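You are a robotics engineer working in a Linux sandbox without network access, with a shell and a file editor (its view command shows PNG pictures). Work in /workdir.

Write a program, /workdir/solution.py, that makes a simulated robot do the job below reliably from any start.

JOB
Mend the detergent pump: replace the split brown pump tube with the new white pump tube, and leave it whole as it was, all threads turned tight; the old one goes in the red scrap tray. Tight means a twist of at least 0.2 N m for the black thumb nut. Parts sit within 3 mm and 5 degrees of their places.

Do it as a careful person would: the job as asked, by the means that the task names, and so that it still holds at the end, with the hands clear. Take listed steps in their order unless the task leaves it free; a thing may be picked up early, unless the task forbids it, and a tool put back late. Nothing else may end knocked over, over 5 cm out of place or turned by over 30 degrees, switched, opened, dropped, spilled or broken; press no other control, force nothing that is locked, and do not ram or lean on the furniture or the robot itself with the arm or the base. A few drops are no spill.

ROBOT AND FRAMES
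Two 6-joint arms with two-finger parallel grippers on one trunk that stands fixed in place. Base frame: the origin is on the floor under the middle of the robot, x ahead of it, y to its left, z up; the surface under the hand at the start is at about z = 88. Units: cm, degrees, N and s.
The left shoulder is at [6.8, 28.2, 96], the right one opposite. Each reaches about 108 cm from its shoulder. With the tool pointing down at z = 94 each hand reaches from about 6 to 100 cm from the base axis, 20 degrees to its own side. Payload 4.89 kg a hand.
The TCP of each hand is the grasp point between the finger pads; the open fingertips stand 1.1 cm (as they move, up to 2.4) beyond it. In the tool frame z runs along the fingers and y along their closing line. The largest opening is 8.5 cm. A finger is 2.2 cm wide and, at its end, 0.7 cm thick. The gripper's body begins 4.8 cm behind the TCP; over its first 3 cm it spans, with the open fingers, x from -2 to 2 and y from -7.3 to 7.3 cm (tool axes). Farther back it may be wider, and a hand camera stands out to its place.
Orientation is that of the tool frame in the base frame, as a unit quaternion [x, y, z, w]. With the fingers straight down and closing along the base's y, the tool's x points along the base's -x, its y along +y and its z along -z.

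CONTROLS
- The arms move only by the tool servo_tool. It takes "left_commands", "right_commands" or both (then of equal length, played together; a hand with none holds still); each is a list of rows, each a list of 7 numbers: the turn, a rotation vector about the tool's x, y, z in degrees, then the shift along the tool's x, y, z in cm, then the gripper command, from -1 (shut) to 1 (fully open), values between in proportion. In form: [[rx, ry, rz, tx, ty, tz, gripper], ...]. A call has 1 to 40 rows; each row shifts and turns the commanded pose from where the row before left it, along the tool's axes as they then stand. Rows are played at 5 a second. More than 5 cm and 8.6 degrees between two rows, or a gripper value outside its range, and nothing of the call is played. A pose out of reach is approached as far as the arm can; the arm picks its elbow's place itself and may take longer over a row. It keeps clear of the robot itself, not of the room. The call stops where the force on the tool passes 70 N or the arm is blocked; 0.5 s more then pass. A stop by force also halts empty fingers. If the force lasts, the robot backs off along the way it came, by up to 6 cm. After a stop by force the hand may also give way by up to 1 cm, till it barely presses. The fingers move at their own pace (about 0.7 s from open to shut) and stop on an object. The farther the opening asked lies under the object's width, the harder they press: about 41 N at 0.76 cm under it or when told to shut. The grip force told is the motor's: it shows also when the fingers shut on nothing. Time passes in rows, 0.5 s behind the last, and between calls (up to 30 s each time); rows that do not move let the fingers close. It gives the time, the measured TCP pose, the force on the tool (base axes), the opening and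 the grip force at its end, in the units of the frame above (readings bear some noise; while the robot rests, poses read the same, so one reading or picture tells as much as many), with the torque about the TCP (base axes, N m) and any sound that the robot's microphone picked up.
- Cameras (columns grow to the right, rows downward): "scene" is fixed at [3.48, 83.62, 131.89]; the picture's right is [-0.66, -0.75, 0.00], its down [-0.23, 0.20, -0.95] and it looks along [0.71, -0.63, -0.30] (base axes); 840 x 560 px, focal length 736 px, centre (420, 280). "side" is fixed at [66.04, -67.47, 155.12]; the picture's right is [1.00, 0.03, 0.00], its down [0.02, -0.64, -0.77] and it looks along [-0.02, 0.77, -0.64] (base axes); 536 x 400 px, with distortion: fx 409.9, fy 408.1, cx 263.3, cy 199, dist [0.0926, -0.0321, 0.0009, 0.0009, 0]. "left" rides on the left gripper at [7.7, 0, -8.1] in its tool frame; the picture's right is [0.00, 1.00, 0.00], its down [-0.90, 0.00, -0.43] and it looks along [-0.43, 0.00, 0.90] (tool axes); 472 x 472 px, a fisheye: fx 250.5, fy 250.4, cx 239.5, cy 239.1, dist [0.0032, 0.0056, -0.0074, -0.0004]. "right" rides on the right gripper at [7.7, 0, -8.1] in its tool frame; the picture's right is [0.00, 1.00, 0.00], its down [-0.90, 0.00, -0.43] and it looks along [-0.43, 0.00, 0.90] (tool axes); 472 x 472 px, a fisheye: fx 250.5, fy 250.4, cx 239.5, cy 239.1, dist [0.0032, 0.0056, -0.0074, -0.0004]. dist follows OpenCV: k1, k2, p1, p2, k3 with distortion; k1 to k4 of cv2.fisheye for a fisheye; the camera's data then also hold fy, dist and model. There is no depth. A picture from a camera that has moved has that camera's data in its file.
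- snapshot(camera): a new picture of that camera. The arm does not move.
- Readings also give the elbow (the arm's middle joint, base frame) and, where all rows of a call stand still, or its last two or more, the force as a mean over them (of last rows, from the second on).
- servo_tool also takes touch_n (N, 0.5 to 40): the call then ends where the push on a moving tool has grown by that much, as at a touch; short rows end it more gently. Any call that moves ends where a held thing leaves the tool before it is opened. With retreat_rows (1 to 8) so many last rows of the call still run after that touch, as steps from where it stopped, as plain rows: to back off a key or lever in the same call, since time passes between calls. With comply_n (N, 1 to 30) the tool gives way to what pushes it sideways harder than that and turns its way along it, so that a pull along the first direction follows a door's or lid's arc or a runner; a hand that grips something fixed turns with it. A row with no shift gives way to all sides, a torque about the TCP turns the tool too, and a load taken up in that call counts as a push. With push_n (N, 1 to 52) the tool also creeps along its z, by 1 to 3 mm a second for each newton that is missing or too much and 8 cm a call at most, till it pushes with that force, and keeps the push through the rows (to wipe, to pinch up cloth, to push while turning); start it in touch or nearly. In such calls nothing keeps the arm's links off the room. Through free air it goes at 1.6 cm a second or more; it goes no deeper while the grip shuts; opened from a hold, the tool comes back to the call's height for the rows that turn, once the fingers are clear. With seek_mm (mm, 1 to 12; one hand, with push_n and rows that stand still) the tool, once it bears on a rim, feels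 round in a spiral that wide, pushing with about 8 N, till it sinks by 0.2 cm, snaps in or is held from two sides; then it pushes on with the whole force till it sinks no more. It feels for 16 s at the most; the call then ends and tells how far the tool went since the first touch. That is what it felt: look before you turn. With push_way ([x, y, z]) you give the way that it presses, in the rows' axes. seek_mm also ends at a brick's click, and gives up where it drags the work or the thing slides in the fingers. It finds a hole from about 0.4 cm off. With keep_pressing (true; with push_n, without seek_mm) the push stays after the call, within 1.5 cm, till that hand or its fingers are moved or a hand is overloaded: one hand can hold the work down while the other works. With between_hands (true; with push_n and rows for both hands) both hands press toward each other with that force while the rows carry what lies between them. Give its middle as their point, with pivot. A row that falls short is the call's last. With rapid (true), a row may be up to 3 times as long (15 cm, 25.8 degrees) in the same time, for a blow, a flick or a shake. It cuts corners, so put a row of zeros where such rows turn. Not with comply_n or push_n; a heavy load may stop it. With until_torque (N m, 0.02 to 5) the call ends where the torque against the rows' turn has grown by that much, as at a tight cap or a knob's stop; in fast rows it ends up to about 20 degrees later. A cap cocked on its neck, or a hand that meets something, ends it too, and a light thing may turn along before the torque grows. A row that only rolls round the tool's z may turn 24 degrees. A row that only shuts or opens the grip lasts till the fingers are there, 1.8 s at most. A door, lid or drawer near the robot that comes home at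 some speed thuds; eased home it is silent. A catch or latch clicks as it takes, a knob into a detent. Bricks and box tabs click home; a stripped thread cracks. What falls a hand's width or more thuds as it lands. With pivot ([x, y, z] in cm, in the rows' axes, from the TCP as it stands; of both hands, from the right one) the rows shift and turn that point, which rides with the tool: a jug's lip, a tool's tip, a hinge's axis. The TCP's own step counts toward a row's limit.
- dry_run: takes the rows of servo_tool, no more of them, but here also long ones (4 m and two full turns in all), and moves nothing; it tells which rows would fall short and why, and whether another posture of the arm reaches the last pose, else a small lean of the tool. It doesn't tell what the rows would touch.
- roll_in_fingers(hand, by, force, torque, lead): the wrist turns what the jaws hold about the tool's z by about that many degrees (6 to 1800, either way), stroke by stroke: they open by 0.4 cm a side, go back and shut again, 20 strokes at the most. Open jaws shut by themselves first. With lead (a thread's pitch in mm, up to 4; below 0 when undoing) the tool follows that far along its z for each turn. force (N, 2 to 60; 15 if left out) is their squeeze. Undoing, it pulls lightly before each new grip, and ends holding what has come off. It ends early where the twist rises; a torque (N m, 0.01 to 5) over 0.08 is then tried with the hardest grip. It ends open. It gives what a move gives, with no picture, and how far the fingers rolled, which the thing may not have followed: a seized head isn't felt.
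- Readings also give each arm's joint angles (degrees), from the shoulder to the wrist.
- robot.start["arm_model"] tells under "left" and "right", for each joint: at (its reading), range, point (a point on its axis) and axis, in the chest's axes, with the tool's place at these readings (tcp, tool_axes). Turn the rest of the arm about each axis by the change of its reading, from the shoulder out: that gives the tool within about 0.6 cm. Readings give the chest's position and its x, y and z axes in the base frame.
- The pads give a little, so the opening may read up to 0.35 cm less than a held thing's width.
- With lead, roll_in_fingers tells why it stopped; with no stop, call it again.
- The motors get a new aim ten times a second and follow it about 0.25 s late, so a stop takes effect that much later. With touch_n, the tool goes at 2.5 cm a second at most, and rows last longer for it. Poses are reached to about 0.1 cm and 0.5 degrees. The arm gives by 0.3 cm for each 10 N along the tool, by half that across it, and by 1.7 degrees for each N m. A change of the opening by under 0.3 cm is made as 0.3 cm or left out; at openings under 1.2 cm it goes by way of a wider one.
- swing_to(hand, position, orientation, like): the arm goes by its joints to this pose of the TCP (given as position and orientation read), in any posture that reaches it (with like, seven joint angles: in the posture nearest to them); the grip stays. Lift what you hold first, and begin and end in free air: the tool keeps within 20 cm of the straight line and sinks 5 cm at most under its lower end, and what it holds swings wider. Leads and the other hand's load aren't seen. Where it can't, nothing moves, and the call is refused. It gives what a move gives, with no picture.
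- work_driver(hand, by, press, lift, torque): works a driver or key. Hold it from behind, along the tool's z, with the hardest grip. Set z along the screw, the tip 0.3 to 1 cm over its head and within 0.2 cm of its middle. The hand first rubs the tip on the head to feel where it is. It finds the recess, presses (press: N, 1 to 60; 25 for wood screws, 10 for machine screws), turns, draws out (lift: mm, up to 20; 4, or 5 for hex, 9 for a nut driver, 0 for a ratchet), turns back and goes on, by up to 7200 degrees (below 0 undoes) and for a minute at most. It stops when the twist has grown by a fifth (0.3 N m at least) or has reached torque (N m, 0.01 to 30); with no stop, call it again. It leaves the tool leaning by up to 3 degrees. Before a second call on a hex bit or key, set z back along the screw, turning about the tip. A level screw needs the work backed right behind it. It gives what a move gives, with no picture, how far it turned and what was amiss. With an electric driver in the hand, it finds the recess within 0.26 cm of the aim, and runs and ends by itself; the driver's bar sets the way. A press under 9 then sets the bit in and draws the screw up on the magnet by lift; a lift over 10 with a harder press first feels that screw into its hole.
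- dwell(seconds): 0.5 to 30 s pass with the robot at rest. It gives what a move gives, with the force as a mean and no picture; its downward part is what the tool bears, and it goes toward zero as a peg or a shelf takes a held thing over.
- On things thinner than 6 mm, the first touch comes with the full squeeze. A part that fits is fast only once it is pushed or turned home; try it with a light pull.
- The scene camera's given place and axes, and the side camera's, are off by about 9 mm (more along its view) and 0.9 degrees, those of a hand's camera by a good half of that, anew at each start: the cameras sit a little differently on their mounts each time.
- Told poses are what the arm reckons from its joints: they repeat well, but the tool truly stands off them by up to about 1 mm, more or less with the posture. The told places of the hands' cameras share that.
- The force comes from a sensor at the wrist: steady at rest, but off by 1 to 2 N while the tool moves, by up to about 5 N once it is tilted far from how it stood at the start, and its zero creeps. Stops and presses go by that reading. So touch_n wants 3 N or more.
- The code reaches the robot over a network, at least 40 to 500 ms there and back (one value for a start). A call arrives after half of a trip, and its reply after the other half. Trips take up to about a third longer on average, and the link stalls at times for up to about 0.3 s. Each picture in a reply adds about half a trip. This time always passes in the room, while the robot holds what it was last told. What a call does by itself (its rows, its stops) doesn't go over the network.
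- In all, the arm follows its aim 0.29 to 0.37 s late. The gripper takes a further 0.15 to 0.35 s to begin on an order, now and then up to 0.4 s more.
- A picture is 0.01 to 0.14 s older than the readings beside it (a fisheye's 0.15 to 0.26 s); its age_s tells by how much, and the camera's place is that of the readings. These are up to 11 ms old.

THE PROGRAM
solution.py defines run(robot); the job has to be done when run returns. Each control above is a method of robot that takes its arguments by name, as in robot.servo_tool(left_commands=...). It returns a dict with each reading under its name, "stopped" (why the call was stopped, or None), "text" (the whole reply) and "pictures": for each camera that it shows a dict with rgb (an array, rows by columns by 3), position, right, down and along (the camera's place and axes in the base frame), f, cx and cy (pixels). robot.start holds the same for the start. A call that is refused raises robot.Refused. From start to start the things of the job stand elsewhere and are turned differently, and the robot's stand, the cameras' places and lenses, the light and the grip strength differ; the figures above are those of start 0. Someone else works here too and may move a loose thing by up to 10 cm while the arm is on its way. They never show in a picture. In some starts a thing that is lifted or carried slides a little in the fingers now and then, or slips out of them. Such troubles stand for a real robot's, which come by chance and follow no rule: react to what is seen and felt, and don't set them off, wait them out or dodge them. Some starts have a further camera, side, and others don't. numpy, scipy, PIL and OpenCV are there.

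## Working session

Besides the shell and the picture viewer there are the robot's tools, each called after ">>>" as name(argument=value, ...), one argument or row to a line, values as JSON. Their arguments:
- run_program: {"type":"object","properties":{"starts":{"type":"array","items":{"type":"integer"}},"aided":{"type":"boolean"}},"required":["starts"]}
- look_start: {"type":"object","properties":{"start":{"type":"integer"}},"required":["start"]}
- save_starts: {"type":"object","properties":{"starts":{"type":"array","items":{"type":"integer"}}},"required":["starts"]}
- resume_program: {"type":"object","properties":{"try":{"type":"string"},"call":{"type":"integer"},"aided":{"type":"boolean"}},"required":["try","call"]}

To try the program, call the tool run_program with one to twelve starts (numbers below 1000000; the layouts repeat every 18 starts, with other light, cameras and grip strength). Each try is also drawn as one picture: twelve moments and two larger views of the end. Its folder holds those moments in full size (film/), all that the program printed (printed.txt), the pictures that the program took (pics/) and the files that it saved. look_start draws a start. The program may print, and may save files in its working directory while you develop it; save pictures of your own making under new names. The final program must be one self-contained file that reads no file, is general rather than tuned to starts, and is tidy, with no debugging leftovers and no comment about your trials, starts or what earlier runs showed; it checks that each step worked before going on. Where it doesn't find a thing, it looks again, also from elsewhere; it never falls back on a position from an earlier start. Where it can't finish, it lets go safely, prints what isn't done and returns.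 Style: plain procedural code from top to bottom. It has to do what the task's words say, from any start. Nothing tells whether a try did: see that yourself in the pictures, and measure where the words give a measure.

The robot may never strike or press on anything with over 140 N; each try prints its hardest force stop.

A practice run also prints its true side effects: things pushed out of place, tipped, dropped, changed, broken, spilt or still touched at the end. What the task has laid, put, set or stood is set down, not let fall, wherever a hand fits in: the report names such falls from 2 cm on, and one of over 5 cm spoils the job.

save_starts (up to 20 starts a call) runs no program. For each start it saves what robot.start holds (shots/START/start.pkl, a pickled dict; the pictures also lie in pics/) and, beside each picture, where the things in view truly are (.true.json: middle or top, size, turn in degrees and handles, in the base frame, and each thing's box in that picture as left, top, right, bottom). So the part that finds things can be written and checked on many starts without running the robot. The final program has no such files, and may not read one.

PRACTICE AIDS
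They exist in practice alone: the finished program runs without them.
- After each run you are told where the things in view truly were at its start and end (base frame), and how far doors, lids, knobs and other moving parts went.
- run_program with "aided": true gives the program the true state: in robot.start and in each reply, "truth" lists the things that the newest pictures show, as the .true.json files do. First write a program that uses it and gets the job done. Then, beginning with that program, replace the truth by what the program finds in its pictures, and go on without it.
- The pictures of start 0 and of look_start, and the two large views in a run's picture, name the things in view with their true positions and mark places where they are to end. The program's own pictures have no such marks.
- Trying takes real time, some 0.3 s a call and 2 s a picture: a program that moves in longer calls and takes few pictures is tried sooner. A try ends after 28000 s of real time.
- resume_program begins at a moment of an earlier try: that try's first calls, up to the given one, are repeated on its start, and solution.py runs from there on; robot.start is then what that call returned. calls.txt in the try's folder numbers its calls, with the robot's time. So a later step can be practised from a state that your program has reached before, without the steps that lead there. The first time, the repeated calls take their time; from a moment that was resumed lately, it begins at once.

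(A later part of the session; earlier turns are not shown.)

```bash
cd /workdir; cat src/10_frames.py src/20_shapes.py
```

```text
"""Mend the detergent pump: take it apart, change the tube, put it together again.

Lengths are in cm and angles in degrees; a pose is a 4 x 4 matrix. Every part has its frame at the
middle of its underside (the pump and the tubes: on the shaft's axis), with y toward the tube's bow.
"""
from functools import cache
from types import SimpleNamespace

import cv2
import numpy as np
from numpy.linalg import inv, norm
from scipy.optimize import least_squares
from scipy.spatial.transform import Rotation

COUNTER = 88.0
SIDES = {'left': 1, 'right': -1}


class Trouble(Exception):
    """A step that can't be done."""


class Lost(Exception):
    """The part in work has slipped out, or isn't where it should be."""


# ---------------------------------------------------------------- poses

def frame(place=(0, 0, 0), turn=(0, 0, 0)):
    pose = np.eye(4)
    pose[:3, :3] = Rotation.from_rotvec(turn, degrees=True).as_matrix()
    pose[:3, 3] = place
    return pose


def level(place, yaw):
    return frame(place, (0, 0, yaw))


def raised(pose, by):
    return frame((0, 0, by)) @ pose


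def at_height(pose, z):
    return raised(pose, z - pose[2, 3])


def carry(pose, points):
    return points @ pose[:3, :3].T + pose[:3, 3]


def turn_of(pose):
    return Rotation.from_matrix(pose[:3, :3]).as_rotvec(degrees=True)


def yaw_of(pose):
    return np.degrees(np.arctan2(pose[1, 0] - pose[0, 1], pose[0, 0] + pose[1, 1]))


def tilt_of(pose):
    return np.degrees(np.arccos(np.clip(pose[2, 2], -1, 1)))


def wrapped(angle):
    return (angle + 180) % 360 - 180


def apart(a, b):
    """Level distance between two poses."""
    return norm(a[:2, 3] - b[:2, 3])


def near(a, b, distance, angle):
    return norm(a[:3, 3] - b[:3, 3]) < distance and norm(turn_of(inv(a) @ b)) < angle


DOWN = frame(turn=(0, 180, 0))


def tool_at(place, yaw, pitch=0):
    """The tool pointing down; at yaw 0 its camera is on the robot's side of the fingers."""
    return level(place, yaw) @ DOWN @ frame(turn=(0, pitch, 0))


# ---------------------------------------------------------------- shapes of the things
# A piece is a pair: samples of its edges (point, direction, radius of the rounding, whose sign
# picks the side) and a function that is below zero inside it.

def samples(points, directions, rounding):
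    edges = np.c_[points, directions, np.full(len(points), float(rounding))]
    return np.r_[edges, edges * [1, 1, 1, 1, 1, 1, -1]] if rounding else edges


def line(a, b, rounding=0):
    run = np.subtract(b, a, dtype=float)
    count = int(norm(run) / 0.4) + 1
    shares = (np.arange(count)[:, None] + 0.5) / count
    return samples(a + shares * run, np.tile(run / norm(run), (count, 1)), rounding)


def arc(x, y, z, radius, span=360, rounding=0):
    count = int(np.radians(span) * (radius / 0.4 + 1))
    a = np.radians(span) * (np.arange(count) + 0.5) / count
    return samples(np.c_[x + radius * np.cos(a), y + radius * np.sin(a), z + 0 * a],
                   np.c_[-np.sin(a), np.cos(a), 0 * a], rounding)


def u_line(radius, end, z, rounding=0):
    legs = [line((x, end, z), (x, 0, z), rounding) for x in (-radius, radius)]
    return np.concatenate([arc(0, 0, z, radius, 180, rounding), *legs])


def u_radius(p):
    return np.hypot(p[..., 0], np.maximum(p[..., 1], 0))


def block(xs, ys, zs, rounding=0):
    ends = np.sort([xs, ys, zs], axis=1) + [rounding, -rounding]
    corners = np.array(list(np.ndindex(2, 2, 2)))
    edges = [line(ends[range(3), a], ends[range(3), b], rounding)
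             for a in corners for b in corners if (b - a).sum() == 1 == abs(b - a).sum()]

    def depth(p):
        out = abs(p - ends.mean(1)) - np.ptp(ends, axis=1) / 2
        return norm(np.maximum(out, 0), axis=-1) + np.minimum(out.max(-1), 0) - rounding
    return np.concatenate(edges), depth


def peg(x, radius, low, high):
    edges = np.r_[arc(x, 0, low, radius), arc(x, 0, high, radius), line((x, 0, low), (x, 0, high), radius)]
    return edges, lambda p: np.maximum.reduce([np.hypot(p[..., 0] - x, p[..., 1]) - radius, low - p[..., 2], p[..., 2] - high])


def u_wall(inner, outer, end, low, high):
    edges = np.concatenate([u_line(r, end, z) for r in (inner, outer) for z in (low, high)])
    return edges, lambda p: np.maximum.reduce([inner - u_radius(p), u_radius(p) - outer, end - p[..., 1], low - p[..., 2], p[..., 2] - high])


def u_hose(radius, end, z, thickness):
    return u_line(radius, end, z, thickness), lambda p: np.maximum(np.hypot(u_radius(p) - radius, p[..., 2] - z) - thickness, end - p[..., 1])


def circles(z, radius, *xs):
    """Rings that show but hide nothing."""
    return np.concatenate([arc(x, 0, z, radius) for x in xs]), None


def plain(piece):
    """A piece whose edges don't show."""
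    return piece[0][:0], piece[1]


def hollow(piece, inside):
    return piece[0], lambda p: np.maximum(piece[1](p), -inside[1](p))


def across(point, patch, width, *axes):
    """Ways to pinch a part at this point, give or take the patch: along the axis, or else along any level one."""
    return [(point, patch, np.multiply(axis, sign), width) for axis in axes or arc(0, 0, 0, 2.2, 180)[:, 3:6] for sign in (-1, 1)]


def thing(pieces, colour, spots, **facts):
    edges = np.concatenate([edges for edges, _ in pieces])
    return SimpleNamespace(edges=edges, points=edges[:, :3], solids=[solid for _, solid in pieces if solid],
                           colour=colour, spots=np.array(spots, float), **facts)


def tube(colour):
    return thing([u_hose(3.0, -4.72, 0.56, 0.54), block((-3.98, 3.98), (-6.13, -4.72), (0, 1.23)),
                  block((-1.09, 1.09), (-6.08, -4.92), (1.0, 3.44), 0.15)],
                 colour, [*u_line(3.0, -4.5, 0.6)[::4, :3], (-0.5, -5.5, 3.3), (0.5, -5.5, 3.3)],
                 least_match=0.6, least_colour=0.35, repeat=360, middle=(0, -2, 0), room=7,
                 seat=frame((0, 0, 5.2)), way_in=[(-0.12, 2.6), (-0.12, 1.4), (0.05, 1.4), (0.05, -0.5)],
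                 grip=(0, -5.5, 3.85), width=1.2, tilts=range(0, 181, 15),
                 pinches=across((0, -5.5, 2.6), (0.4, 0, 0.4), 1.2, (0, 1, 0)) + across((0, -5.5, 2.6), (0, 0.2, 0.4), 2.2, (1, 0, 0))
                 + across((0, -5.4, 0.6), (1, 0, 0.2), 1.4, (0, 1, 0))
                 + across((-3, -2, 0.56), (0, 1.5, 0), 1.1, (1, 0, 0)) + across((3, -2, 0.56), (0, 1.5, 0), 1.1, (1, 0, 0)))


def nut(x):
    return thing([peg(0, 1.31, 0.43, 1.5), peg(0, 0.7, 0, 0.43), circles(1.5, 0.34, 0)], 'black', arc(0, 0, 1.0, 0.85)[::2, :3],
                 least_match=0.65, least_colour=0, repeat=0, middle=(0, 0, 0), room=3.5,
                 seat=frame((x, 0, 7.6)), way_in=[(0, 1.4), (0, -0.5)], grip=(0, 0, 2.65), width=2.6, tilts=range(0, 181, 30),
                 pinches=across((0, 0, 0.95), (0, 0, 0.3), 2.6) + across((0, 0, 0.75), (0.4, 0.4, 0), 1.5, (0, 0, 1)))


COLOURS = {  # ranges of hue, saturation and value; wide, as glare pales every colour
    'blue': [((95, 30, 50), (118, 255, 255))],
    'red': [((0, 45, 60), (10, 255, 255)), ((170, 45, 60), (180, 255, 255))],
    'brown': [((8, 35, 35), (26, 255, 255))],
    'yellow': [((21, 35, 70), (40, 255, 255))],
    'black': [((0, 0, 0), (180, 255, 115))],
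    'white': [((0, 0, 90), (180, 45, 255))],
    'clear': [((0, 0, 60), (180, 110, 255))],
}
# spots: points that have the thing's colour. least_match, least_colour: what a picture must bear out.
# repeat: the turn after which it looks the same (0: round). middle, room: the disc it needs on the counter.
# seat: its place in the pump. way_in: (y, z) points that lead to it. grip, width: where the fingers take it.
# tilts, pinches: how it may lie after a fall, and where it can be taken then.
THINGS = {
    'pump': thing([block((-6.58, 6.58), (-9.97, 5.57), (0.23, 5.2), 0.5), u_wall(3.65, 4.4, -4.6, 5.2, 7.2),
                   plain(peg(0, 0.35, 5.2, 7.6))]
                  + [piece for s in (-1, 1) for piece in (peg(5.2 * s, 0.83, 5.2, 7.2), peg(5.2 * s, 0.29, 7.2, 9.0),
                                                          block((0.83 * s, 2.0 * s), (-7.08, -6.16), (5.2, 6.0)))],
                  'blue', [(x, -9, 5) for x in (-5.5, -2, 2, 5.5)] + [(x, y, z) for x in (-6, 6) for y, z in ((-7, 5), (-9, 2), (-2, 2), (5, 2))],
                  least_match=0.52, least_colour=0.2, repeat=360, middle=(0, -2.2, 0), room=15),
    'tray': thing([hollow(block((-7.5, 7.5), (-8.5, 8.5), (0, 2.8), 0.3), block((-6.8, 6.8), (-7.8, 7.8), (0.4, 9)))],
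                  'red', arc(0, 0, 1.5, 5.5)[::8, :3],
                  least_match=0.55, least_colour=0.4, repeat=180, middle=(0, 0, 0), room=11.5),
    'old tube': tube('brown'),
    'new tube': tube('white'),
    'rotor': thing([peg(0, 0.94, 0, 3.2), circles(3.2, 0.41, 0), block((-3.3, 3.3), (-0.76, 0.76), (1.3, 1.6)),
                    peg(-1.65, 0.68, 0.05, 1.25), peg(1.65, 0.68, 0.05, 1.25)],
                   'yellow', [(x, 0, 1.5) for x in (-2.8, -2.3, 2.3, 2.8)] + [(0, y, 2.8) for y in (-0.6, 0.6)],
                   least_match=0.6, least_colour=0.3, repeat=180, middle=(0, 0, 0), room=4,
                   seat=frame((0, 0, 5.2)), way_in=[(0, 3), (0, -0.5)], grip=(0, 0, 3.7), width=1.9, tilts=range(0, 181, 20),
                   pinches=across((0, 0, 2.6), (0, 0, 0.3), 1.9) + across((0, 0, 1.45), (0, 0.4, 0), 6.6, (1, 0, 0))
                   + across((0, 0, 1.6), (0.6, 0.6, 0), 3.2, (0, 0, 1))
                   + across((-1.8, 0, 0.8), (0.4, 0.4, 0), 1.55, (0, 0, 1)) + across((1.8, 0, 0.8), (0.4, 0.4, 0), 1.55, (0, 0, 1))),
    'cover': thing([block((-6.4, 6.4), (-4.6, 4.6), (0, 0.4)), circles(0.4, 0.33, -5.2, 5.2), circles(2.2, 1.58, 0),
                    plain(peg(0, 1.55, 0.4, 2.15))],
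                   'clear', arc(0, 0, 0.4, 3.5)[::4, :3],
                   least_match=0.5, least_colour=0, repeat=180, middle=(0, 0, 0), room=8.3,
                   seat=frame((0, 0, 7.2)), way_in=[(0, 2.4), (0, -0.5)], grip=(0, 0, 2.95), width=3.2, tilts=range(0, 61, 12),
                   pinches=across((0, 0, 1.5), (0, 0, 0.3), 3.2)),
    'first nut': nut(5.2),
    'second nut': nut(-5.2),
}


def placed(scene, pose):
    """A scene is a list of (thing, pose) pairs; this one moved as a whole."""
    return [(thing, pose @ offset) for thing, offset in scene]


def clearance(points, scene):
    """How near the points come to the counter or the scene; below zero inside them."""
    depths = [depth(carry(inv(pose), points)).min() for thing, pose in scene for depth in thing.solids]
    return min([points[:, 2].min() - COUNTER, *depths])


def relief(scene, centre):
    """A function that tells how far points near this centre can come straight down, with a little to spare all round."""
    plan = centre[:2] + 0.2 * (np.indices((141, 141)).T - 70)
    tops = np.zeros(plan.shape[:2], np.float32)
    for height in np.arange(0, 13, 0.15):
        for thing, pose in scene:
            local = carry(inv(pose), np.dstack([plan, 0 * tops + COUNTER + height]))
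            tops[np.min([depth(local) for depth in thing.solids], axis=0) < 0.12] = height
    return lambda points: (points[:, 2] - COUNTER - sample(tops, (points[None, :, :2] - plan[0, 0]) / 0.2)).min()


def fingertip(opening):
    """How far the fingertips stand beyond the TCP."""
    return 2.35 - 1.3 * (opening / 8.5) ** 3


@cache
def hand_points(opening):
    """Points that fill the fingers, the gripper's body and its camera, in the tool's frame."""
    profile = [(0, 0), (0.35, 0), (0.7, 0), (1.0, 1), (1.35, 1.2), *((out, 2.3 + 0.7 * out) for out in np.arange(1.7, 4, 0.4))]
    fingers = [(x, side * (opening / 2 + out), fingertip(opening) - back - more)
               for x in np.linspace(-1.1, 1.1, 5) for side in (-1, 1) for out, back in profile for more in np.arange(0, 2.5, 0.4)]
    body = [(x, y, z) for x in np.arange(-4.5, 10, 1.4) for y in np.arange(-4.2, 4.3, 1.4) for z in (-7, -10, -14, -18, -22)]
    return np.array(fingers + body)
```

```bash
cd /workdir; cat src/30_seeing.py src/40_motion.py
```

```text
# ---------------------------------------------------------------- finding shapes in a hand camera's picture

MOUNT = frame((7.7, 0, -8.1)) @ frame(turn=(0, -25.5, 0)) @ frame(turn=(0, 0, 90))


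def camera_of(view):
    return view.tool @ view.mount


def pixels(view, points):
    p = carry(inv(camera_of(view)), points)
    off = np.hypot(p[..., 0], p[..., 1]) + 1e-9
    angle, lens = np.arctan2(off, p[..., 2]), view.lens
    scale = angle * np.polyval([*lens['dist'][::-1], 1], angle ** 2) / off
    return np.stack([lens['cx'] + lens['f'] * scale * p[..., 0], lens['cy'] + lens['fy'] * scale * p[..., 1]], -1)


def sample(image, at):
    return cv2.remap(image, at.astype(np.float32), None, cv2.INTER_LINEAR)


def gripper_end(y, opening):
    """How far along the tool's z the gripper hides the view at this y, with a little to spare."""
    out, tip = abs(y) - opening / 2, fingertip(opening) + 0.15
    return -4.4 if out < -2.6 else tip - 4.6 if out < -0.15 else tip if out < 1.1 else tip - 2.0 - 0.75 * out


def make_view(picture, tool, mount, opening):
    """A picture with the camera's pose and with masks of the lens's field and of what the gripper leaves clear.

    Its rgb has the tints trebled, so that the clear cover has edges; its hsv is balanced on the counter's grey.
    """
    rgb = np.float32(picture['rgb'])
    view = SimpleNamespace(rgb=3 * rgb - 2 * rgb.mean(2, keepdims=True), lens=picture, tool=tool, mount=mount, opening=opening)
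    view.field = np.zeros(rgb.shape[:2], np.uint8)
    view.field[6:-6, 6:-6] = 1
    view.field[np.hypot(*(np.indices(view.field.shape) - view.field.shape[0] / 2)) > 255] = 0
    view.clear = view.field.copy()
    for y in np.arange(-7.5, 7.5, 0.1):
        corners = [(x, y + dy, z) for x in (-1.4, 1.4) for dy in (0, 0.1) for z in (-9, -5, gripper_end(y + 0.05, opening))]
        cv2.fillConvexPoly(view.clear, cv2.convexHull(pixels(view, carry(tool, np.array(corners))).astype(np.int32)), 0)
    grey = np.median(rgb[view.clear > 0], axis=0) + 1
    view.hsv = cv2.cvtColor(np.uint8(np.minimum(rgb * grey.mean() / grey, 255)), cv2.COLOR_RGB2HSV)
    return view


def colour_mask(view, colour):
    return np.float32(sum(cv2.inRange(view.hsv, low, high) > 0 for low, high in COLOURS[colour]))


def edge_directions(image):
    """Per pixel, the doubled angle of the edge's normal as a vector; short where the edge is faint."""
    gx, gy = (cv2.Sobel(image, -1, *order, scale=1 / 8) for order in ((1, 0), (0, 1)))
    tensor = np.dstack([(gx * gx - gy * gy).mean(2), (2 * gx * gy).mean(2)])
    return tensor / (norm(tensor, axis=2, keepdims=True) + 5)


def outline(edges, pose, eye):
    """Where the edges of a shape at this pose are seen from the eye."""
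    points, along, rounding = carry(pose, edges[:, :3]), edges[:, 3:6] @ pose[:3, :3].T, edges[:, 6:]
    across = np.cross(along, points - eye)
    distance = norm(across, axis=1, keepdims=True) + 1e-9
    across, sine = across / distance, np.clip(rounding / distance, -0.9, 0.9)
    return points + rounding * (across * np.sqrt(1 - sine ** 2) - sine * np.cross(across, along)), along


def hidden(points, eye, scene):
    way = (eye - points) / norm(eye - points, axis=1, keepdims=True)
    rays = points[:, None] + way[:, None] * np.r_[0, 0.08, 0.16, np.arange(0.3, 9, 0.2)][:, None]
    covered = np.zeros(len(points), bool)
    for thing, pose in scene:
        local = carry(inv(pose), rays)
        for depth in thing.solids:
            covered |= (depth(local) < -0.015).any(1)
    return covered


def in_picture(view, points):
    """Which points are in the picture and not behind the gripper."""
    at = pixels(view, points)[None]
    local = carry(inv(view.tool), points)
    between_fingers = (abs(local[:, 1]) < view.opening / 2 - 0.15) & (local[:, 2] > -2)
    return np.where(between_fingers, sample(view.field, at)[0], sample(view.clear, at)[0]) > 0


def edges_of(scene):
    return np.concatenate([np.c_[carry(pose, t.points), t.edges[:, 3:6] @ pose[:3, :3].T, t.edges[:, 6]] for t, pose in scene])


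def seen_edges(view, edges, pose):
    """Pixels of the edges and their normals in the picture."""
    points, along = outline(edges, pose, camera_of(view)[:3, 3])
    at = pixels(view, points)
    normal = (pixels(view, points + 0.01 * along) - at)[:, ::-1] * [1, -1]
    return at, normal / (norm(normal, axis=1, keepdims=True) + 1e-9)


def nearest_edge(view, at, normal, reach):
    """How far along each normal the likeliest edge of the picture lies; nan where there is none."""
    steps = np.arange(-reach - 1.5, reach + 1.6, 0.5)
    across = at[:, None] + normal[:, None] * steps[:, None]
    profile = sum(sample(view.rgb, across + shift * normal[:, None, ::-1] * [1, -1]) for shift in (-1.2, 0, 1.2)) / 3
    slope = np.sqrt(((profile[:, 2:] - profile[:, :-2]) ** 2).mean(2))
    slope = (slope[:, 2:] + 2 * slope[:, 1:-1] + slope[:, :-2]) / 4
    before, here, after, steps = slope[:, :-2], slope[:, 1:-1], slope[:, 2:], steps[3:-3]
    peak = steps + 0.25 * (before - after) / np.minimum(before - 2 * here + after, -1e-6)
    merit = (here >= before) * (here > after) * (here > 2.5) * np.sqrt(here) * np.exp(-1.4 * (steps / reach) ** 2)
    best = np.arange(len(at)), merit.argmax(1)
    return np.where(merit[best] > 0, peak[best], np.nan)


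def visible_edges(view, scene, pose, others):
    """The edges of the scene that this view shows, and their share of those that are turned to it."""
    eye, edges = camera_of(view)[:3, 3], edges_of(scene)
    points, along = outline(edges, pose, eye)
    facing = norm(np.cross(along, points - eye), axis=1) > 0.25 * norm(points - eye, axis=1)
    exposed = facing & ~hidden(points, eye, placed(scene, pose))
    visible = exposed & in_picture(view, points) & ~hidden(points, eye, others)
    return edges[visible], visible.sum() / exposed.sum()


def edge_misses(view, edges, pose, nudged, span):
    """A row for each edge: how far off the picture's edge is, then how far each nudged pose moves it."""
    at, normal = seen_edges(view, edges, pose)
    moves = [((pixels(view, outline(edges, p, camera_of(view)[:3, 3])[0]) - at) * normal).sum(1) for p in nudged]
    return np.column_stack([nearest_edge(view, at, normal, span), *moves])


def edges_match(view, edges, pose):
    at, normal = seen_edges(view, edges, pose)
    doubled = np.c_[normal[:, 0] ** 2 - normal[:, 1] ** 2, 2 * normal.prod(1)]
    aligned = (sample(edge_directions(view.rgb), at[None])[0] * doubled).sum(1) > 0.35
    return aligned & (abs(nearest_edge(view, at, normal, 2)) < 1.2)


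def colours_match(view, thing, pose):
    spots = carry(pose, thing.spots)
    return sample(colour_mask(view, thing.colour), pixels(view, spots)[None])[0][in_picture(view, spots)]


def fit(views, scene, pose, spread, reach=0.4, others=()):
    """Move the scene from this pose till its edges lie on those of the pictures.

    spread tells how far it may shift along and turn about its own axes, reach how far off an edge may be at first.
    Gives the pose, the share of its edges that is shown, and the shares of those and of its colour that match.
    """
    reach *= views[0].lens['f'] / norm(pose[:3, 3] - camera_of(views[0])[:3, 3])
    change, found, spread = np.zeros(6), pose, np.array(spread, float)
    for turn, span in enumerate(np.geomspace(max(reach, 2), 2, 8).tolist() + [2, 2]):
        if turn % 4 == 0:
            edges, shares = zip(*(visible_edges(view, scene, found, others) for view in views))
            sights = [sight for sight in zip(views, edges) if len(sight[1]) >= 10]
            if not sights:
                return SimpleNamespace(pose=pose, match=0.0, shown=0.0, colour=0.0)
        nudged = [pose @ frame(*(change + 1e-3 * d).reshape(2, 3)) for d in np.eye(6)]
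        misses = np.concatenate([edge_misses(*sight, found, nudged, span) for sight in sights])
        misses = misses[np.isfinite(misses[:, 0])]
        off, slopes, step = misses[:, 0], misses[:, 1:] / 1e-3, np.zeros(6)
        for _ in range(3):
            weighted = slopes.T / (0.3 * span) ** 2 / (1 + ((off - slopes @ step) / (span / 3)) ** 2)
            step = np.linalg.solve(weighted @ slopes + np.diag(spread ** -2), weighted @ off - change / spread ** 2)
        change = change + step
        found = pose @ frame(*change.reshape(2, 3))
    colours = np.concatenate([colours_match(view, *placed(scene, found)[0]) for view, _ in sights])
    return SimpleNamespace(pose=found, match=np.concatenate([edges_match(*sight, found) for sight in sights]).mean(),
                           shown=np.mean(shares), colour=colours.sum() / max(len(colours), 1))


def plan_of(scene, lie):
    """The scene seen from above as it lies: points on its level edges, their normals' angles, and its coloured spots."""
    eye = np.array([0, 0, 40.0])
    points, along = outline(edges_of(scene), lie, eye)
    keep = np.flatnonzero((abs(along[:, 2]) < 0.8) & ~hidden(points, eye, placed(scene, lie)))
    keep = keep[::len(keep) // 130 + 1]
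    return points[keep], np.degrees(np.arctan2(along[keep, 1], along[keep, 0])) + 90, carry(lie, scene[0][0].spots)


def flat_layers(views, colour, x, y, levels):
    """The pictures laid flat at each level: how well they bear out an edge, for twelve normals, and last the colour."""
    layers = np.zeros((13, len(levels), *x.shape), np.float32)
    normals = np.float32([(np.cos(a), np.sin(a)) for a in np.arange(12) * np.pi / 6])
    for view in views:
        smooth, mask = cv2.GaussianBlur(view.rgb, (0, 0), 0.8), colour_mask(view, colour)
        for k, z in enumerate(levels):
            at = pixels(view, np.dstack([x, y, 0 * x + z]))
            clear = cv2.erode(sample(view.clear, at), np.ones((3, 3)))
            directions = cv2.GaussianBlur(edge_directions(sample(smooth, at)) * clear[..., None], (0, 0), 1)
            layers[:12, k] += np.tensordot(normals, directions, (1, 2))
            layers[12, k] += sample(mask, at) * clear
    return np.int16(60 * layers)


def search(views, scene, centre, radius, heights, count, lies=(np.eye(4),)):
    """The likeliest poses of the scene within radius of the centre and between these heights above the counter.

    For each way it may lie and each yaw, its plan is slid over the pictures laid flat.
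    """
    plans = [plan_of(scene, lie) for lie in lies]
    extent = np.concatenate([np.r_[points, spots] for points, _, spots in plans])
    cell, size, steps = 0.25, norm(extent[:, :2], axis=1).max(), int(2 * (heights[1] - heights[0])) + 1
    inner, margin = 2 * int(radius / cell) + 1, int(size / cell) + 2
    axis = (np.arange(inner + 2 * margin) - margin - inner // 2) * cell
    x, y = np.meshgrid(centre[0] + axis, centre[1] + axis)
    levels = COUNTER + heights[0] + 0.5 * np.arange(steps + int(2 * extent[:, 2].max()) + 1)
    layers = flat_layers(views, scene[0][0].colour, x, y, levels)

    def mean_at(points, kinds):
        total = np.zeros((steps, inner, inner), np.int16)
        for kind, (i, j, k) in zip(kinds, np.round(points / (cell, cell, 0.5)).astype(int) + (margin, margin, 0)):
            total += layers[kind, max(k, 0):max(k, 0) + steps, j:j + inner, i:i + inner]
        return total / np.float32(len(points))

    peaks = []
    for lie, (points, angles, spots) in zip(lies, plans):
        best, best_yaw = np.full((2, steps, inner, inner), -np.inf, np.float32)
        for yaw in np.arange(0, 360, np.degrees(2 * cell / size)):
            turned = level((0, 0, 0), yaw)
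            score = mean_at(carry(turned, points), np.round((angles + yaw) / 15).astype(int) % 12)
            score += 0.3 * mean_at(carry(turned, spots), [12] * len(spots))
            best_yaw[score > best] = yaw
            best = np.maximum(best, score)
        for _ in range(max(2, count // len(lies))):
            k, j, i = np.unravel_index(best.argmax(), best.shape)
            peaks.append((best[k, j, i], level((x[0, i + margin], y[j + margin, 0], levels[k]), best_yaw[k, j, i]) @ lie))
            best[:, max(j - 4, 0):j + 5, max(i - 4, 0):i + 5] = -np.inf
    return [pose for _, pose in sorted(peaks, key=lambda peak: -peak[0])[:count]]


def true_mount(views, poses, scene):
    """The camera's place on the hand that makes these sightings of a standing scene agree, its pose then, and the misfit."""
    points = edges_of(scene)[::5, :3]
    seen = [carry(inv(camera_of(view)) @ pose, points) for view, pose in zip(views, poses)]

    def solution(x):
        return MOUNT @ frame(x[:3], x[3:6]), level((x[6], x[7], COUNTER), x[8])

    def misfit(x):
        mount, pose = solution(x)
        gaps = np.concatenate([carry(view.tool @ mount, p) - carry(pose, points) for view, p in zip(views, seen)])
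        return np.r_[gaps.ravel() / np.sqrt(len(points)), 0.02 * x[:6]]
    best = least_squares(misfit, np.r_[np.zeros(6), poses[0][:2, 3], yaw_of(poses[0])])
    return *solution(best.x), norm(best.fun[:-6]) / np.sqrt(len(views))


# ---------------------------------------------------------------- moving the arms
# One hand works at a time. job.aim is its commanded pose, job.hold the pose of the held part in its tool frame.

WRIST = 24.5


def tool_now(job):
    turn = Rotation.from_quat(job.reading[job.hand + '_orientation']).as_rotvec(degrees=True)
    return frame(job.reading[job.hand + '_position'], turn)


def opening(job):
    return job.reading[job.hand + '_opening']


def bearing(hand, place):
    """The yaw of a downward tool at this place when its wrist joint is in mid range."""
    x, y = place[0] - 6, place[1] - 42 * SIDES[hand]
    return np.degrees(np.arctan2(y, x) + SIDES[hand] * np.arcsin(min(1, 13.3 / np.hypot(x, y))))


def wrist_angle(hand, tool):
    return wrapped(yaw_of(tool @ DOWN) - bearing(hand, tool[:3, 3]))


def ceiling(hand, place):
    """How high a downward tool can get over this place."""
    out = np.sqrt(np.maximum(0, (place[0] - 6) ** 2 + (place[1] - 42 * SIDES[hand]) ** 2 - 13.3 ** 2)) - 10
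    return 71.5 + np.sqrt(np.maximum(0, 81.68 ** 2 - out ** 2))


def rows_to(job, end, step):
    """Rows for a straight move, turning the way round that keeps the wrist joint within its range."""
    places = np.array([job.aim[:3, 3], end[:3, 3]])
    yaws = np.array([bearing(job.hand, p[:3, 3]) + wrist_angle(job.hand, p) for p in (job.aim, end)])
    leans = np.array([turn_of(inv(tool_at((0, 0, 0), y)) @ p) for y, p in zip(yaws, (job.aim, end))])
    count = int(max(norm(places[1] - places[0]) / step, (abs(yaws[1] - yaws[0]) + norm(leans[1] - leans[0])) / 8)) + 1
    rows, before = [], job.aim
    for share in np.arange(1, count + 1) / count:
        mix = np.array([1 - share, share])
        change = inv(before) @ tool_at(mix @ places, mix @ yaws) @ frame(turn=mix @ leans)
        turn, shift = turn_of(change).round(1), change[:3, 3].round(2)
        rows.append([*turn.tolist(), *shift.tolist(), job.grip])
        before = before @ frame(shift, turn)
    return rows


def settle(job):
    """Let the arm come to rest and make sure that the fingers still have their part."""
    job.reading = job.robot.dwell(seconds=0.5)
    if job.held and opening(job) < 0.5:
        job.poses[job.held], job.held = tool_now(job) @ job.hold, None
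        raise Lost


def play(job, rows, **options):
    """Play rows and keep track of the commanded pose. Tells whether all of them were played."""
    for first in range(0, len(rows), 40):
        job.reading = job.robot.servo_tool(**{job.hand + '_commands': rows[first:first + 40]}, **options)
        if job.reading['stopped'] or 'push_n' in options or 'out of reach' in job.reading['text']:
            job.aim = tool_now(job)
            settle(job)
            return False
    for row in rows:
        job.aim = job.aim @ frame(row[3:6], row[:3])
    return True


def move(job, pose, step=4.0):
    if not play(job, rows_to(job, pose, step)) and not near(job.aim, pose, 1, 5):
        raise Trouble(f"the {job.hand} hand can't get to {pose[:3, 3].round(1)}")
    miss = inv(job.aim) @ tool_now(job)
    job.aim = job.aim @ frame(0.25 * miss[:3, 3], 0.25 * turn_of(miss))


def touches(job, pose, gently=True):
    """Move toward the pose; tells whether something stopped the hand on the way."""
    return not play(job, rows_to(job, pose, 0.15 if gently else 0.5), touch_n=3.5 if gently else 6)


def roll(job, by, pitch=0.0, **options):
    angles = np.linspace(0, by, int(abs(by) / 23.5) + 2)
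    steps = zip(np.diff(angles.round(1)).tolist(), np.diff((pitch * angles / 360).round(2)).tolist())
    return play(job, [[0, 0, turn, 0, 0, shift, job.grip] for turn, shift in steps], **options)


def set_opening(job, width):
    job.grip = float(np.clip(width / 4.25 - 1, -1, 1))
    play(job, [[0, 0, 0, 0, 0, 0, job.grip]])


def wrist_of(tool):
    return carry(tool, np.array([0, 0, -WRIST]))


def lowest(job, tool):
    """The height of the fingertips or of the held part, whichever is lower."""
    points = [(-1.1, 0, 2.3), (1.1, 0, 2.3), *(carry(job.hold, THINGS[job.held].points) if job.held else ())]
    return carry(tool, np.array(points))[:, 2].min()


def aloft(job, tool):
    """The pose raised till the fingers and their part pass over the pump, as far as the arm reaches."""
    wrist = wrist_of(tool)
    return raised(tool, min(max(0, COUNTER + 10.8 - lowest(job, tool)), ceiling(job.hand, wrist) + WRIST - wrist[2]))


def rise(job):
    above = aloft(job, job.aim)
    if above[2, 3] > job.aim[2, 3] + 0.5:
        move(job, above, 1.5)


def travel(job, pose):
    """Go up and across to above this pose."""
    rise(job)
    move(job, aloft(job, pose))


def rest(job):
    travel(job, tool_at((36, 41 * SIDES[job.hand], COUNTER + 20), 0))


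def use(job, hand):
    """Take the working hand out of the way and go on with this one."""
    if hand != job.hand:
        rest(job)
        job.hand, job.grip = hand, 1.0
        job.aim = tool_now(job)
```

```bash
cd /workdir; cat src/50_finding.py src/60_handling.py
```

```text
# ---------------------------------------------------------------- keeping track of the things
# job.poses holds where the loose things were last seen, job.mounted the parts on the pump, in the pump's frame.

PLOT = np.stack(np.meshgrid(np.arange(24, 90, 0.5), np.arange(-50, 62, 0.5), COUNTER), -1)[:, :, 0]
PADS = frame((0, 0, 1.5))


def scene_of(job, name):
    parts = job.mounted if name == 'pump' else {}
    return [(THINGS[name], np.eye(4))] + [(THINGS[part], seat) for part, seat in parts.items()]


def surroundings(job, name):
    return [item for other, pose in job.poses.items() if other != name for item in placed(scene_of(job, other), pose)]


def middle_of(job, name):
    return carry(job.poses[name], np.array(THINGS[name].middle))


def on_counter(pose):
    return level((*pose[:2, 3], COUNTER), yaw_of(pose))


def off_counter(name, pose):
    """How far the thing is from standing flat on the counter."""
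    return norm(carry(pose - on_counter(pose), THINGS[name].points), axis=1).max()


def look(job):
    """A view from the resting hand. It also tells anew how the held part sits in the fingers."""
    settle(job)
    picture = job.robot.snapshot(camera=job.hand)['pictures'][job.hand]
    tool = tool_now(job)
    tool[:3, :3] = Rotation.from_matrix(np.c_[picture['right'], picture['down'], picture['along']] @ MOUNT[:3, :3].T).as_matrix()
    view = make_view(picture, tool, job.mounts.get(job.hand, MOUNT), opening(job))
    if job.held:
        scene, pads = [(THINGS[job.held], inv(PADS) @ job.hold)], tool @ PADS
        fits = [fit([view], scene, pads @ frame((0, 0, slid)), (0.05, 0.05, 0.5, 1.5, 4, 1)) for slid in (0, 0.5, 1)]
        best = max(fits, key=lambda found: found.match)
        if best.match >= 0.5:
            job.hold = inv(tool) @ best.pose @ inv(PADS) @ job.hold
    return view


def look_from(job, x, y, wrist=0, height=20):
    place = np.array([max(x, 34), y, COUNTER + height])
    while ceiling(job.hand, place) < place[2]:
        place[:2] += 0.02 * ((6, 42 * SIDES[job.hand]) - place[:2])
    travel(job, tool_at(place, bearing(job.hand, place) + wrist))
    return look(job)


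def likeliest(job, name, fits):
    """The best of the fits that the pictures bear out and that isn't another thing of the same shape, or None."""
    thing = THINGS[name]
    twins = [carry(pose, thing.points.mean(0)) for other, pose in surroundings(job, name) if len(other.points) == len(thing.points)]
    fits = [found for found in fits if found.match >= thing.least_match and found.colour >= thing.least_colour and found.shown > 0.4
            and all(norm(carry(found.pose, thing.points.mean(0)) - twin) > thing.room / 3 for twin in twins)]
    return max(fits, key=merit, default=None)


def merit(found):
    return found.match * found.shown ** 0.3


def note(job, name, pose):
    """Keep the thing's new pose; of two that look alike, the one that is nearer to the last."""
    alike = [pose @ level((0, 0, 0), turn) for turn in range(0, 360, THINGS[name].repeat or 360)]
    job.poses[name] = min(alike, key=lambda new: norm(turn_of(inv(new) @ job.poses[name])))


def sighting(job, view, name, radius=13):
    """The best fit of the standing thing in this view, within radius of the hand, or None."""
    scene, others = scene_of(job, name), [(THINGS[job.held], view.tool @ job.hold)] if job.held not in (None, 'cover') else []
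    heights, spread = ((0, 0), (0.5, 0.5, 0.03, 0.1, 0.1, 3)) if job.hand in job.mounts else ((-2, 2), (1, 1, 0.7, 2, 2, 3))
    starts = search([view], scene, view.tool[:2, 3], radius, heights, 5)
    if name in job.poses:
        last = job.poses[name]
        starts.append(last if off_counter(name, last) > 0.3 else on_counter(last))
    fits = [fit([view], scene, pose, spread, 0.5, others) for pose in starts]
    for x, y, z, yaw in job.chance.normal(0, (0.5, 0.5, spread[2], 3), (12, 4)):
        best = max(fits, key=lambda found: merit(found) * (found.colour >= THINGS[name].least_colour))
        if 0.25 < best.match < 0.8:
            fits.append(fit([view], scene, level(best.pose[:3, 3] + (x, y, z), yaw_of(best.pose) + yaw), spread, 0.8, others))
    return likeliest(job, name, fits)


def sighted(job, view, name, radius=13):
    """Tells whether the view shows the thing, and notes where."""
    found = sighting(job, view, name, radius)
    if found:
        note(job, name, found.pose)
    return bool(found)


def places_round(job, name):
    """Where to look for a thing: where it was last seen, then farther and farther out."""
    steps = sorted(np.ndindex(5, 5), key=lambda step: np.hypot(step[0] - 1.9, step[1] - 2))
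    places = middle_of(job, name)[:2] + 12 * (np.array(steps) - 2)
    return [place for place in places if place[1] * SIDES[job.hand] > -20][:13]


def find(job, name):
    """Find a standing thing that isn't where it was."""
    if not any(sighted(job, look_from(job, *place), name, 22) for place in places_round(job, name)):
        raise Trouble(f"the {name} can't be found")


def lies_of(part):
    """The ways a part may lie, with its middle over the origin and its lowest point level with it."""
    step = part.tilts.step
    turns = [level((0, 0, 0), -yaw) @ frame(turn=(tilt, 0, 0)) @ level((0, 0, 0), yaw) for tilt in part.tilts
             for yaw in np.arange(0, part.repeat or 1, step / max(np.sin(np.radians(tilt)), 0.01))]
    return [frame(-np.r_[carry(turn, part.points).mean(0)[:2], carry(turn, part.points)[:, 2].min()]) @ turn for turn in turns]


def tracing(job, views, name, centre):
    """The best fit of the part in these views, however it lies, or None. It neither floats nor sinks into things."""
    part, scene, others = THINGS[name], scene_of(job, name), surroundings(job, name)
    starts = search(views, scene, centre, 11, (0, 9.5), 20, lies_of(part))
    fits = [fit(views, scene, pose, (0.5, 0.5, 0.5, 10, 10, 10), 0.6, others) for pose in starts]
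    for found in fits:
        gap = clearance(carry(found.pose, part.points), others)
        found.match -= np.interp(gap, (-0.5, -0.12, 0.2, 2), (0.35, 0, 0, 0.2))
    return likeliest(job, name, fits)


def traced(job, name, centre):
    """Look at this place from three sides. Tells whether the part is there, and notes how it lies."""
    views = [look_from(job, *centre, wrist, 16.5) for wrist in (-120, 0, 120)]
    sighted(job, views[1], 'pump')
    found = tracing(job, views, name, centre)
    if found:
        note(job, name, found.pose)
    return bool(found)


def trace(job, name):
    """Find a part that may have fallen, on the counter or on something."""
    for centre in places_round(job, name):
        if traced(job, name, centre):
            middle = middle_of(job, name)[:2]
            if norm(middle - centre) < 7 or traced(job, name, middle):
                return
    raise Trouble(f"the {name} can't be found")


def close_in(job, name, tool_pose):
    """Hover above tool_pose(), which depends on where the named thing is, till a look from there leaves it the same."""
    for _ in range(6):
        last = job.poses[name]
        travel(job, tool_pose())
        view = look(job)
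        seen = sighted(job, view, name)
        if name not in ('pump', 'tray') and not (seen and apart(job.poses[name], last) < 1.5):
            raise Lost
        if not seen:
            find(job, name)
        elif near(job.aim, aloft(job, tool_pose()), 1, 6):
            return view
    raise Trouble(f"the {name} can't be seen steadily")


def bare_counter(view):
    """For each point of the plot, how far all round it the view shows plain counter."""
    bare = view.clear * (norm(edge_directions(cv2.GaussianBlur(view.rgb, (0, 0), 1.5)), axis=2) < 0.7)
    bare = np.pad(sample(cv2.erode(bare, np.ones((3, 3))), pixels(view, PLOT))[1:-1, 1:-1], 1)
    regions = cv2.connectedComponents(bare, connectivity=4)[1]
    largest = np.bincount(regions[bare > 0], minlength=1).argmax()
    return 0.5 * cv2.distanceTransform(bare * (regions == largest), cv2.DIST_L2, 5)


def survey(job):
    """Find the pump, the new tube and the tray, and map where the counter is bare."""
    seen = {'pump': [], 'new tube': [], 'tray': []}
    for x, ys, wrist in ((62, (38, 14), 0), (72, (48, 26, 4), 0), (50, (48, 26, 4), 0), (68, (46, 30, 12), 60), (68, (46, 30, 12), -60)):
        for hand in ('right', 'left'):
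            use(job, hand)
            job.bare = np.maximum(job.bare, bare_counter(look(job)))
            for y in ys:
                view = look_from(job, x, y * SIDES[hand], wrist)
                job.bare = np.maximum(job.bare, bare_counter(view))
                for name, fits in seen.items():
                    fits.extend(filter(None, [sighting(job, view, name, 28)]))
        if all(seen.values()):
            job.poses = {name: on_counter(max(fits, key=merit).pose) for name, fits in seen.items()}
            return
    raise Trouble('not found: ' + ', '.join(name for name, fits in seen.items() if not fits))


def calibrate(job, name):
    """Learn how the camera sits on this hand by seeing a standing thing from several sides."""
    for more in (0, 25, -25, 0):
        views, poses = [], []
        for ahead, aside, wrist, pitch in ((-8, 5, 0, -10), (-8, -5, 0, -10), (0, 0, -120, 0), (0, 0, 0, 0), (0, 0, 120, 0)):
            middle = middle_of(job, name)
            over = level((*middle[:2], COUNTER + 13), bearing(job.hand, middle))
            travel(job, over @ tool_at((ahead, aside, 0), wrist + more, pitch))
            view = look(job)
            if sighted(job, view, name, 18):
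                views.append(view)
                poses.append(job.poses[name])
        if len(views) < 4:
            find(job, name)
            continue
        mount, pose, misfit = true_mount(views, poses, scene_of(job, name))
        if misfit < 0.25:
            job.mounts[job.hand], job.poses[name] = mount, pose
            return
    raise Trouble(f"the {job.hand} camera's views of the {name} don't agree")


# ---------------------------------------------------------------- taking and putting parts

PITCH = 0.1
TURNS = 6
STROKE = 320
TIGHT = 0.35
SPARE = 1.6


def handy(job, name, pose):
    """A round part may as well be turned to suit the wrist."""
    return pose if THINGS[name].repeat else level(pose[:3, 3], bearing(job.hand, pose[:3, 3]))


def pose_of(job, name):
    return handy(job, name, job.poses['pump'] @ job.mounted[name] if name in job.mounted else job.poses[name])


def seat_of(job, name, above=0):
    return handy(job, name, job.poses['pump'] @ raised(THINGS[name].seat, above))


def grip_of(job, name):
    """The tool's pose for taking the part, the way round that the wrist can also bring to the part's seat."""
    poses = [pose_of(job, name)] + [seat_of(job, name)] * (name != 'old tube')
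    grips = [[pose @ tool_at(THINGS[name].grip, yaw) for pose in poses] for yaw in (0, 180)]
    return min(grips, key=lambda tools: max(abs(wrist_angle(job.hand, tool)) for tool in tools))[0]


def shut_on(job, width):
    set_opening(job, 0)
    if abs(opening(job) - width) > 0.4:
        set_opening(job, width + SPARE)
        raise Lost


def take(job, tool, width, wide):
    """Come down to this pose with the fingers so wide, and shut them on something of this width."""
    set_opening(job, wide)
    move(job, at_height(tool, job.aim[2, 3]))
    if touches(job, tool, gently=False) and not near(job.aim, tool, 0.4, 3):
        raise Lost
    shut_on(job, width)


def grasp(job, name):
    close_in(job, 'pump' if name in job.mounted else name, lambda: grip_of(job, name))
    take(job, grip_of(job, name), THINGS[name].width, THINGS[name].width + SPARE)


def stroke(job, name, way, **options):
    """Take the nut anew and turn it through the wrist's range, way 1 down its thread, -1 up. Tells how far."""
    set_opening(job, THINGS[name].width + 1.2)
    roll(job, wrist_angle(job.hand, job.aim) - way * STROKE / 2)
    shut_on(job, THINGS[name].width)
    roll(job, way * STROKE, PITCH, **options)
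    return STROKE / 2 - way * wrist_angle(job.hand, job.aim)


def unscrew(job, name):
    """Turn the gripped nut up its thread till a light pull lifts it off."""
    turned = 360 * (job.mounted[name] - THINGS[name].seat)[2, 3] / PITCH
    for _ in range(14):
        turned += stroke(job, name, -1)
        if turned > 360 * TURNS:
            start = job.aim
            if not touches(job, raised(start, 0.6)):
                return
            move(job, start)
    raise Trouble(f"the {name} doesn't come off")


def lift(job, name):
    """Lift the gripped part, slowly at first."""
    job.held = name
    job.poses.pop(name, None)
    job.mounted.pop(name, None)
    move(job, raised(job.aim, min(2, aloft(job, job.aim)[2, 3] - job.aim[2, 3])), 0.3)
    rise(job)


def pick(job, name):
    grasp(job, name)
    job.hold = inv(grip_of(job, name)) @ pose_of(job, name)
    if 'nut' in name and name in job.mounted:
        unscrew(job, name)
    lift(job, name)


def back_off(job):
    """Let go, lift the hand off and open it wide."""
    job.held = None
    set_opening(job, opening(job) + SPARE)
    rise(job)
    set_opening(job, 8.5)


def gap_to(job, goal):
    return (inv(goal) @ tool_now(job) @ job.hold)[2, 3]


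def lower(job, goal, way):
    """Lower the held part toward the goal through these (y, z) points of the goal's frame, till it bears."""
    tools = [goal @ frame((0, y, z)) @ inv(job.hold) for y, z in way]
    move(job, at_height(tools[0], job.aim[2, 3]))
    for number, tool in enumerate(tools):
        if touches(job, tool, gently=number > 0) and job.aim[2, 3] > tool[2, 3] + 0.25:
            break


def lying_at(job, middle, wrist=0):
    """The pose of the held part when it lies at this place."""
    yaw = bearing(job.hand, middle) + wrist + yaw_of(DOWN @ job.hold)
    return level(middle, yaw) @ inv(frame(THINGS[job.held].middle))


def set_down(job, goal):
    """Put the held part down by touch and look at it. Gives that view, or None if something is in the way."""
    name = job.held
    lower(job, goal, [(0, 1.2), (0, -0.7)])
    if abs(gap_to(job, goal)) > 0.35:
        look(job)
        if abs(gap_to(job, goal)) > 0.45:
            rise(job)
            return None
    job.poses[name] = goal
    back_off(job)
    view = look(job)
    if not sighted(job, view, name) or apart(job.poses[name], goal) > 1.5:
        raise Lost
    return view


def free_spot(job, room, hands, close_to):
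    """The place on the bare counter, with this much room and in these hands' reach, that is nearest to close_to."""
    free = job.bare >= room
    for hand in hands:
        free &= ceiling(hand, np.moveaxis(PLOT, 2, 0)) > COUNTER + 27
    for other in job.poses:
        free &= norm((PLOT - middle_of(job, other))[..., :2], axis=2) >= room + THINGS[other].room
    if not free.any():
        raise Trouble('there is no room on the counter')
    spots = PLOT[free]
    return spots[(norm(spots - close_to, axis=1) + 0.3 * spots[:, 0]).argmin()]


def park(job, name, wrist=0):
    """Put the held part aside on the counter. Tells whether it lies there."""
    spot = free_spot(job, THINGS[name].room, SIDES if name == 'old tube' else [job.hand], middle_of(job, 'pump'))
    travel(job, lying_at(job, spot, wrist) @ inv(job.hold))
    look(job)
    if set_down(job, lying_at(job, spot, wrist)):
        return True
    job.bare = np.minimum(job.bare, norm(PLOT - spot, axis=2))
    return False


def scrap(job, name):
    """Put the held part in the tray. Tells whether it lies there."""
    def goal():
        return lying_at(job, (*job.poses['tray'][:2, 3], COUNTER + 0.4))
    close_in(job, 'tray', lambda: goal() @ inv(job.hold))
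    view = set_down(job, goal())
    return bool(view) and sighted(job, view, 'tray') and norm(middle_of(job, name) - middle_of(job, 'tray')) < 2.5


def check_seat(job, name):
    """Make sure by a look that the part is where it belongs."""
    view, seat = close_in(job, 'pump', lambda: grip_of(job, name)), seat_of(job, name)
    others = [(thing, pose) for thing, pose in surroundings(job, name) if thing is not THINGS[name]]
    found = fit([view], scene_of(job, name), seat, (0.1, 0.1, 0.1, 2, 2, 3), others=others)
    if found.match < 0.5 or not near(found.pose, seat, 0.3, 5):
        raise Lost


def tighten(job, name):
    """Screw down a nut that stands on its thread. It has to get tight, and not before its last turns."""
    grasp(job, name)
    turned = 0
    while turned + STROKE < 360 * TURNS - 100:
        by = stroke(job, name, 1, until_torque=0.2)
        turned += by
        if by < STROKE - 10:
            break
    for _ in range(4):
        job.reading = job.robot.roll_in_fingers(hand=job.hand, by=900, force=40, torque=TIGHT, lead=10 * PITCH)
        turned += job.reading['fingers rolled']
        tight = 'torque asked for' in job.reading['text']
        if tight:
            break
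    job.aim, job.mounted[name] = tool_now(job), THINGS[name].seat
    back_off(job)
    if not tight or turned < 360 * (TURNS - 1.5):
        raise Lost


def mount(job, name):
    """Put the held part in its place on the pump. Tells whether it sits there."""
    part, above = THINGS[name], TURNS * PITCH * ('nut' in name)
    if abs(wrist_angle(job.hand, seat_of(job, name) @ inv(job.hold))) > 170:
        park(job, name, 90)
        return False
    close_in(job, 'pump', lambda: seat_of(job, name, above) @ inv(job.hold))
    goal = seat_of(job, name, above)
    lower(job, goal, part.way_in)
    for feeling in ({}, {'seek_mm': 5}):
        if gap_to(job, goal) > 0.35:
            play(job, [[0, 0, 0, 0, 0, 0, job.grip]] * 10, push_n=7, **feeling)
    if abs(gap_to(job, goal)) > 0.35:
        rise(job)
        return False
    job.mounted[name] = raised(part.seat, above)
    back_off(job)
    if above:
        tighten(job, name)
    check_seat(job, name)
    return True
```

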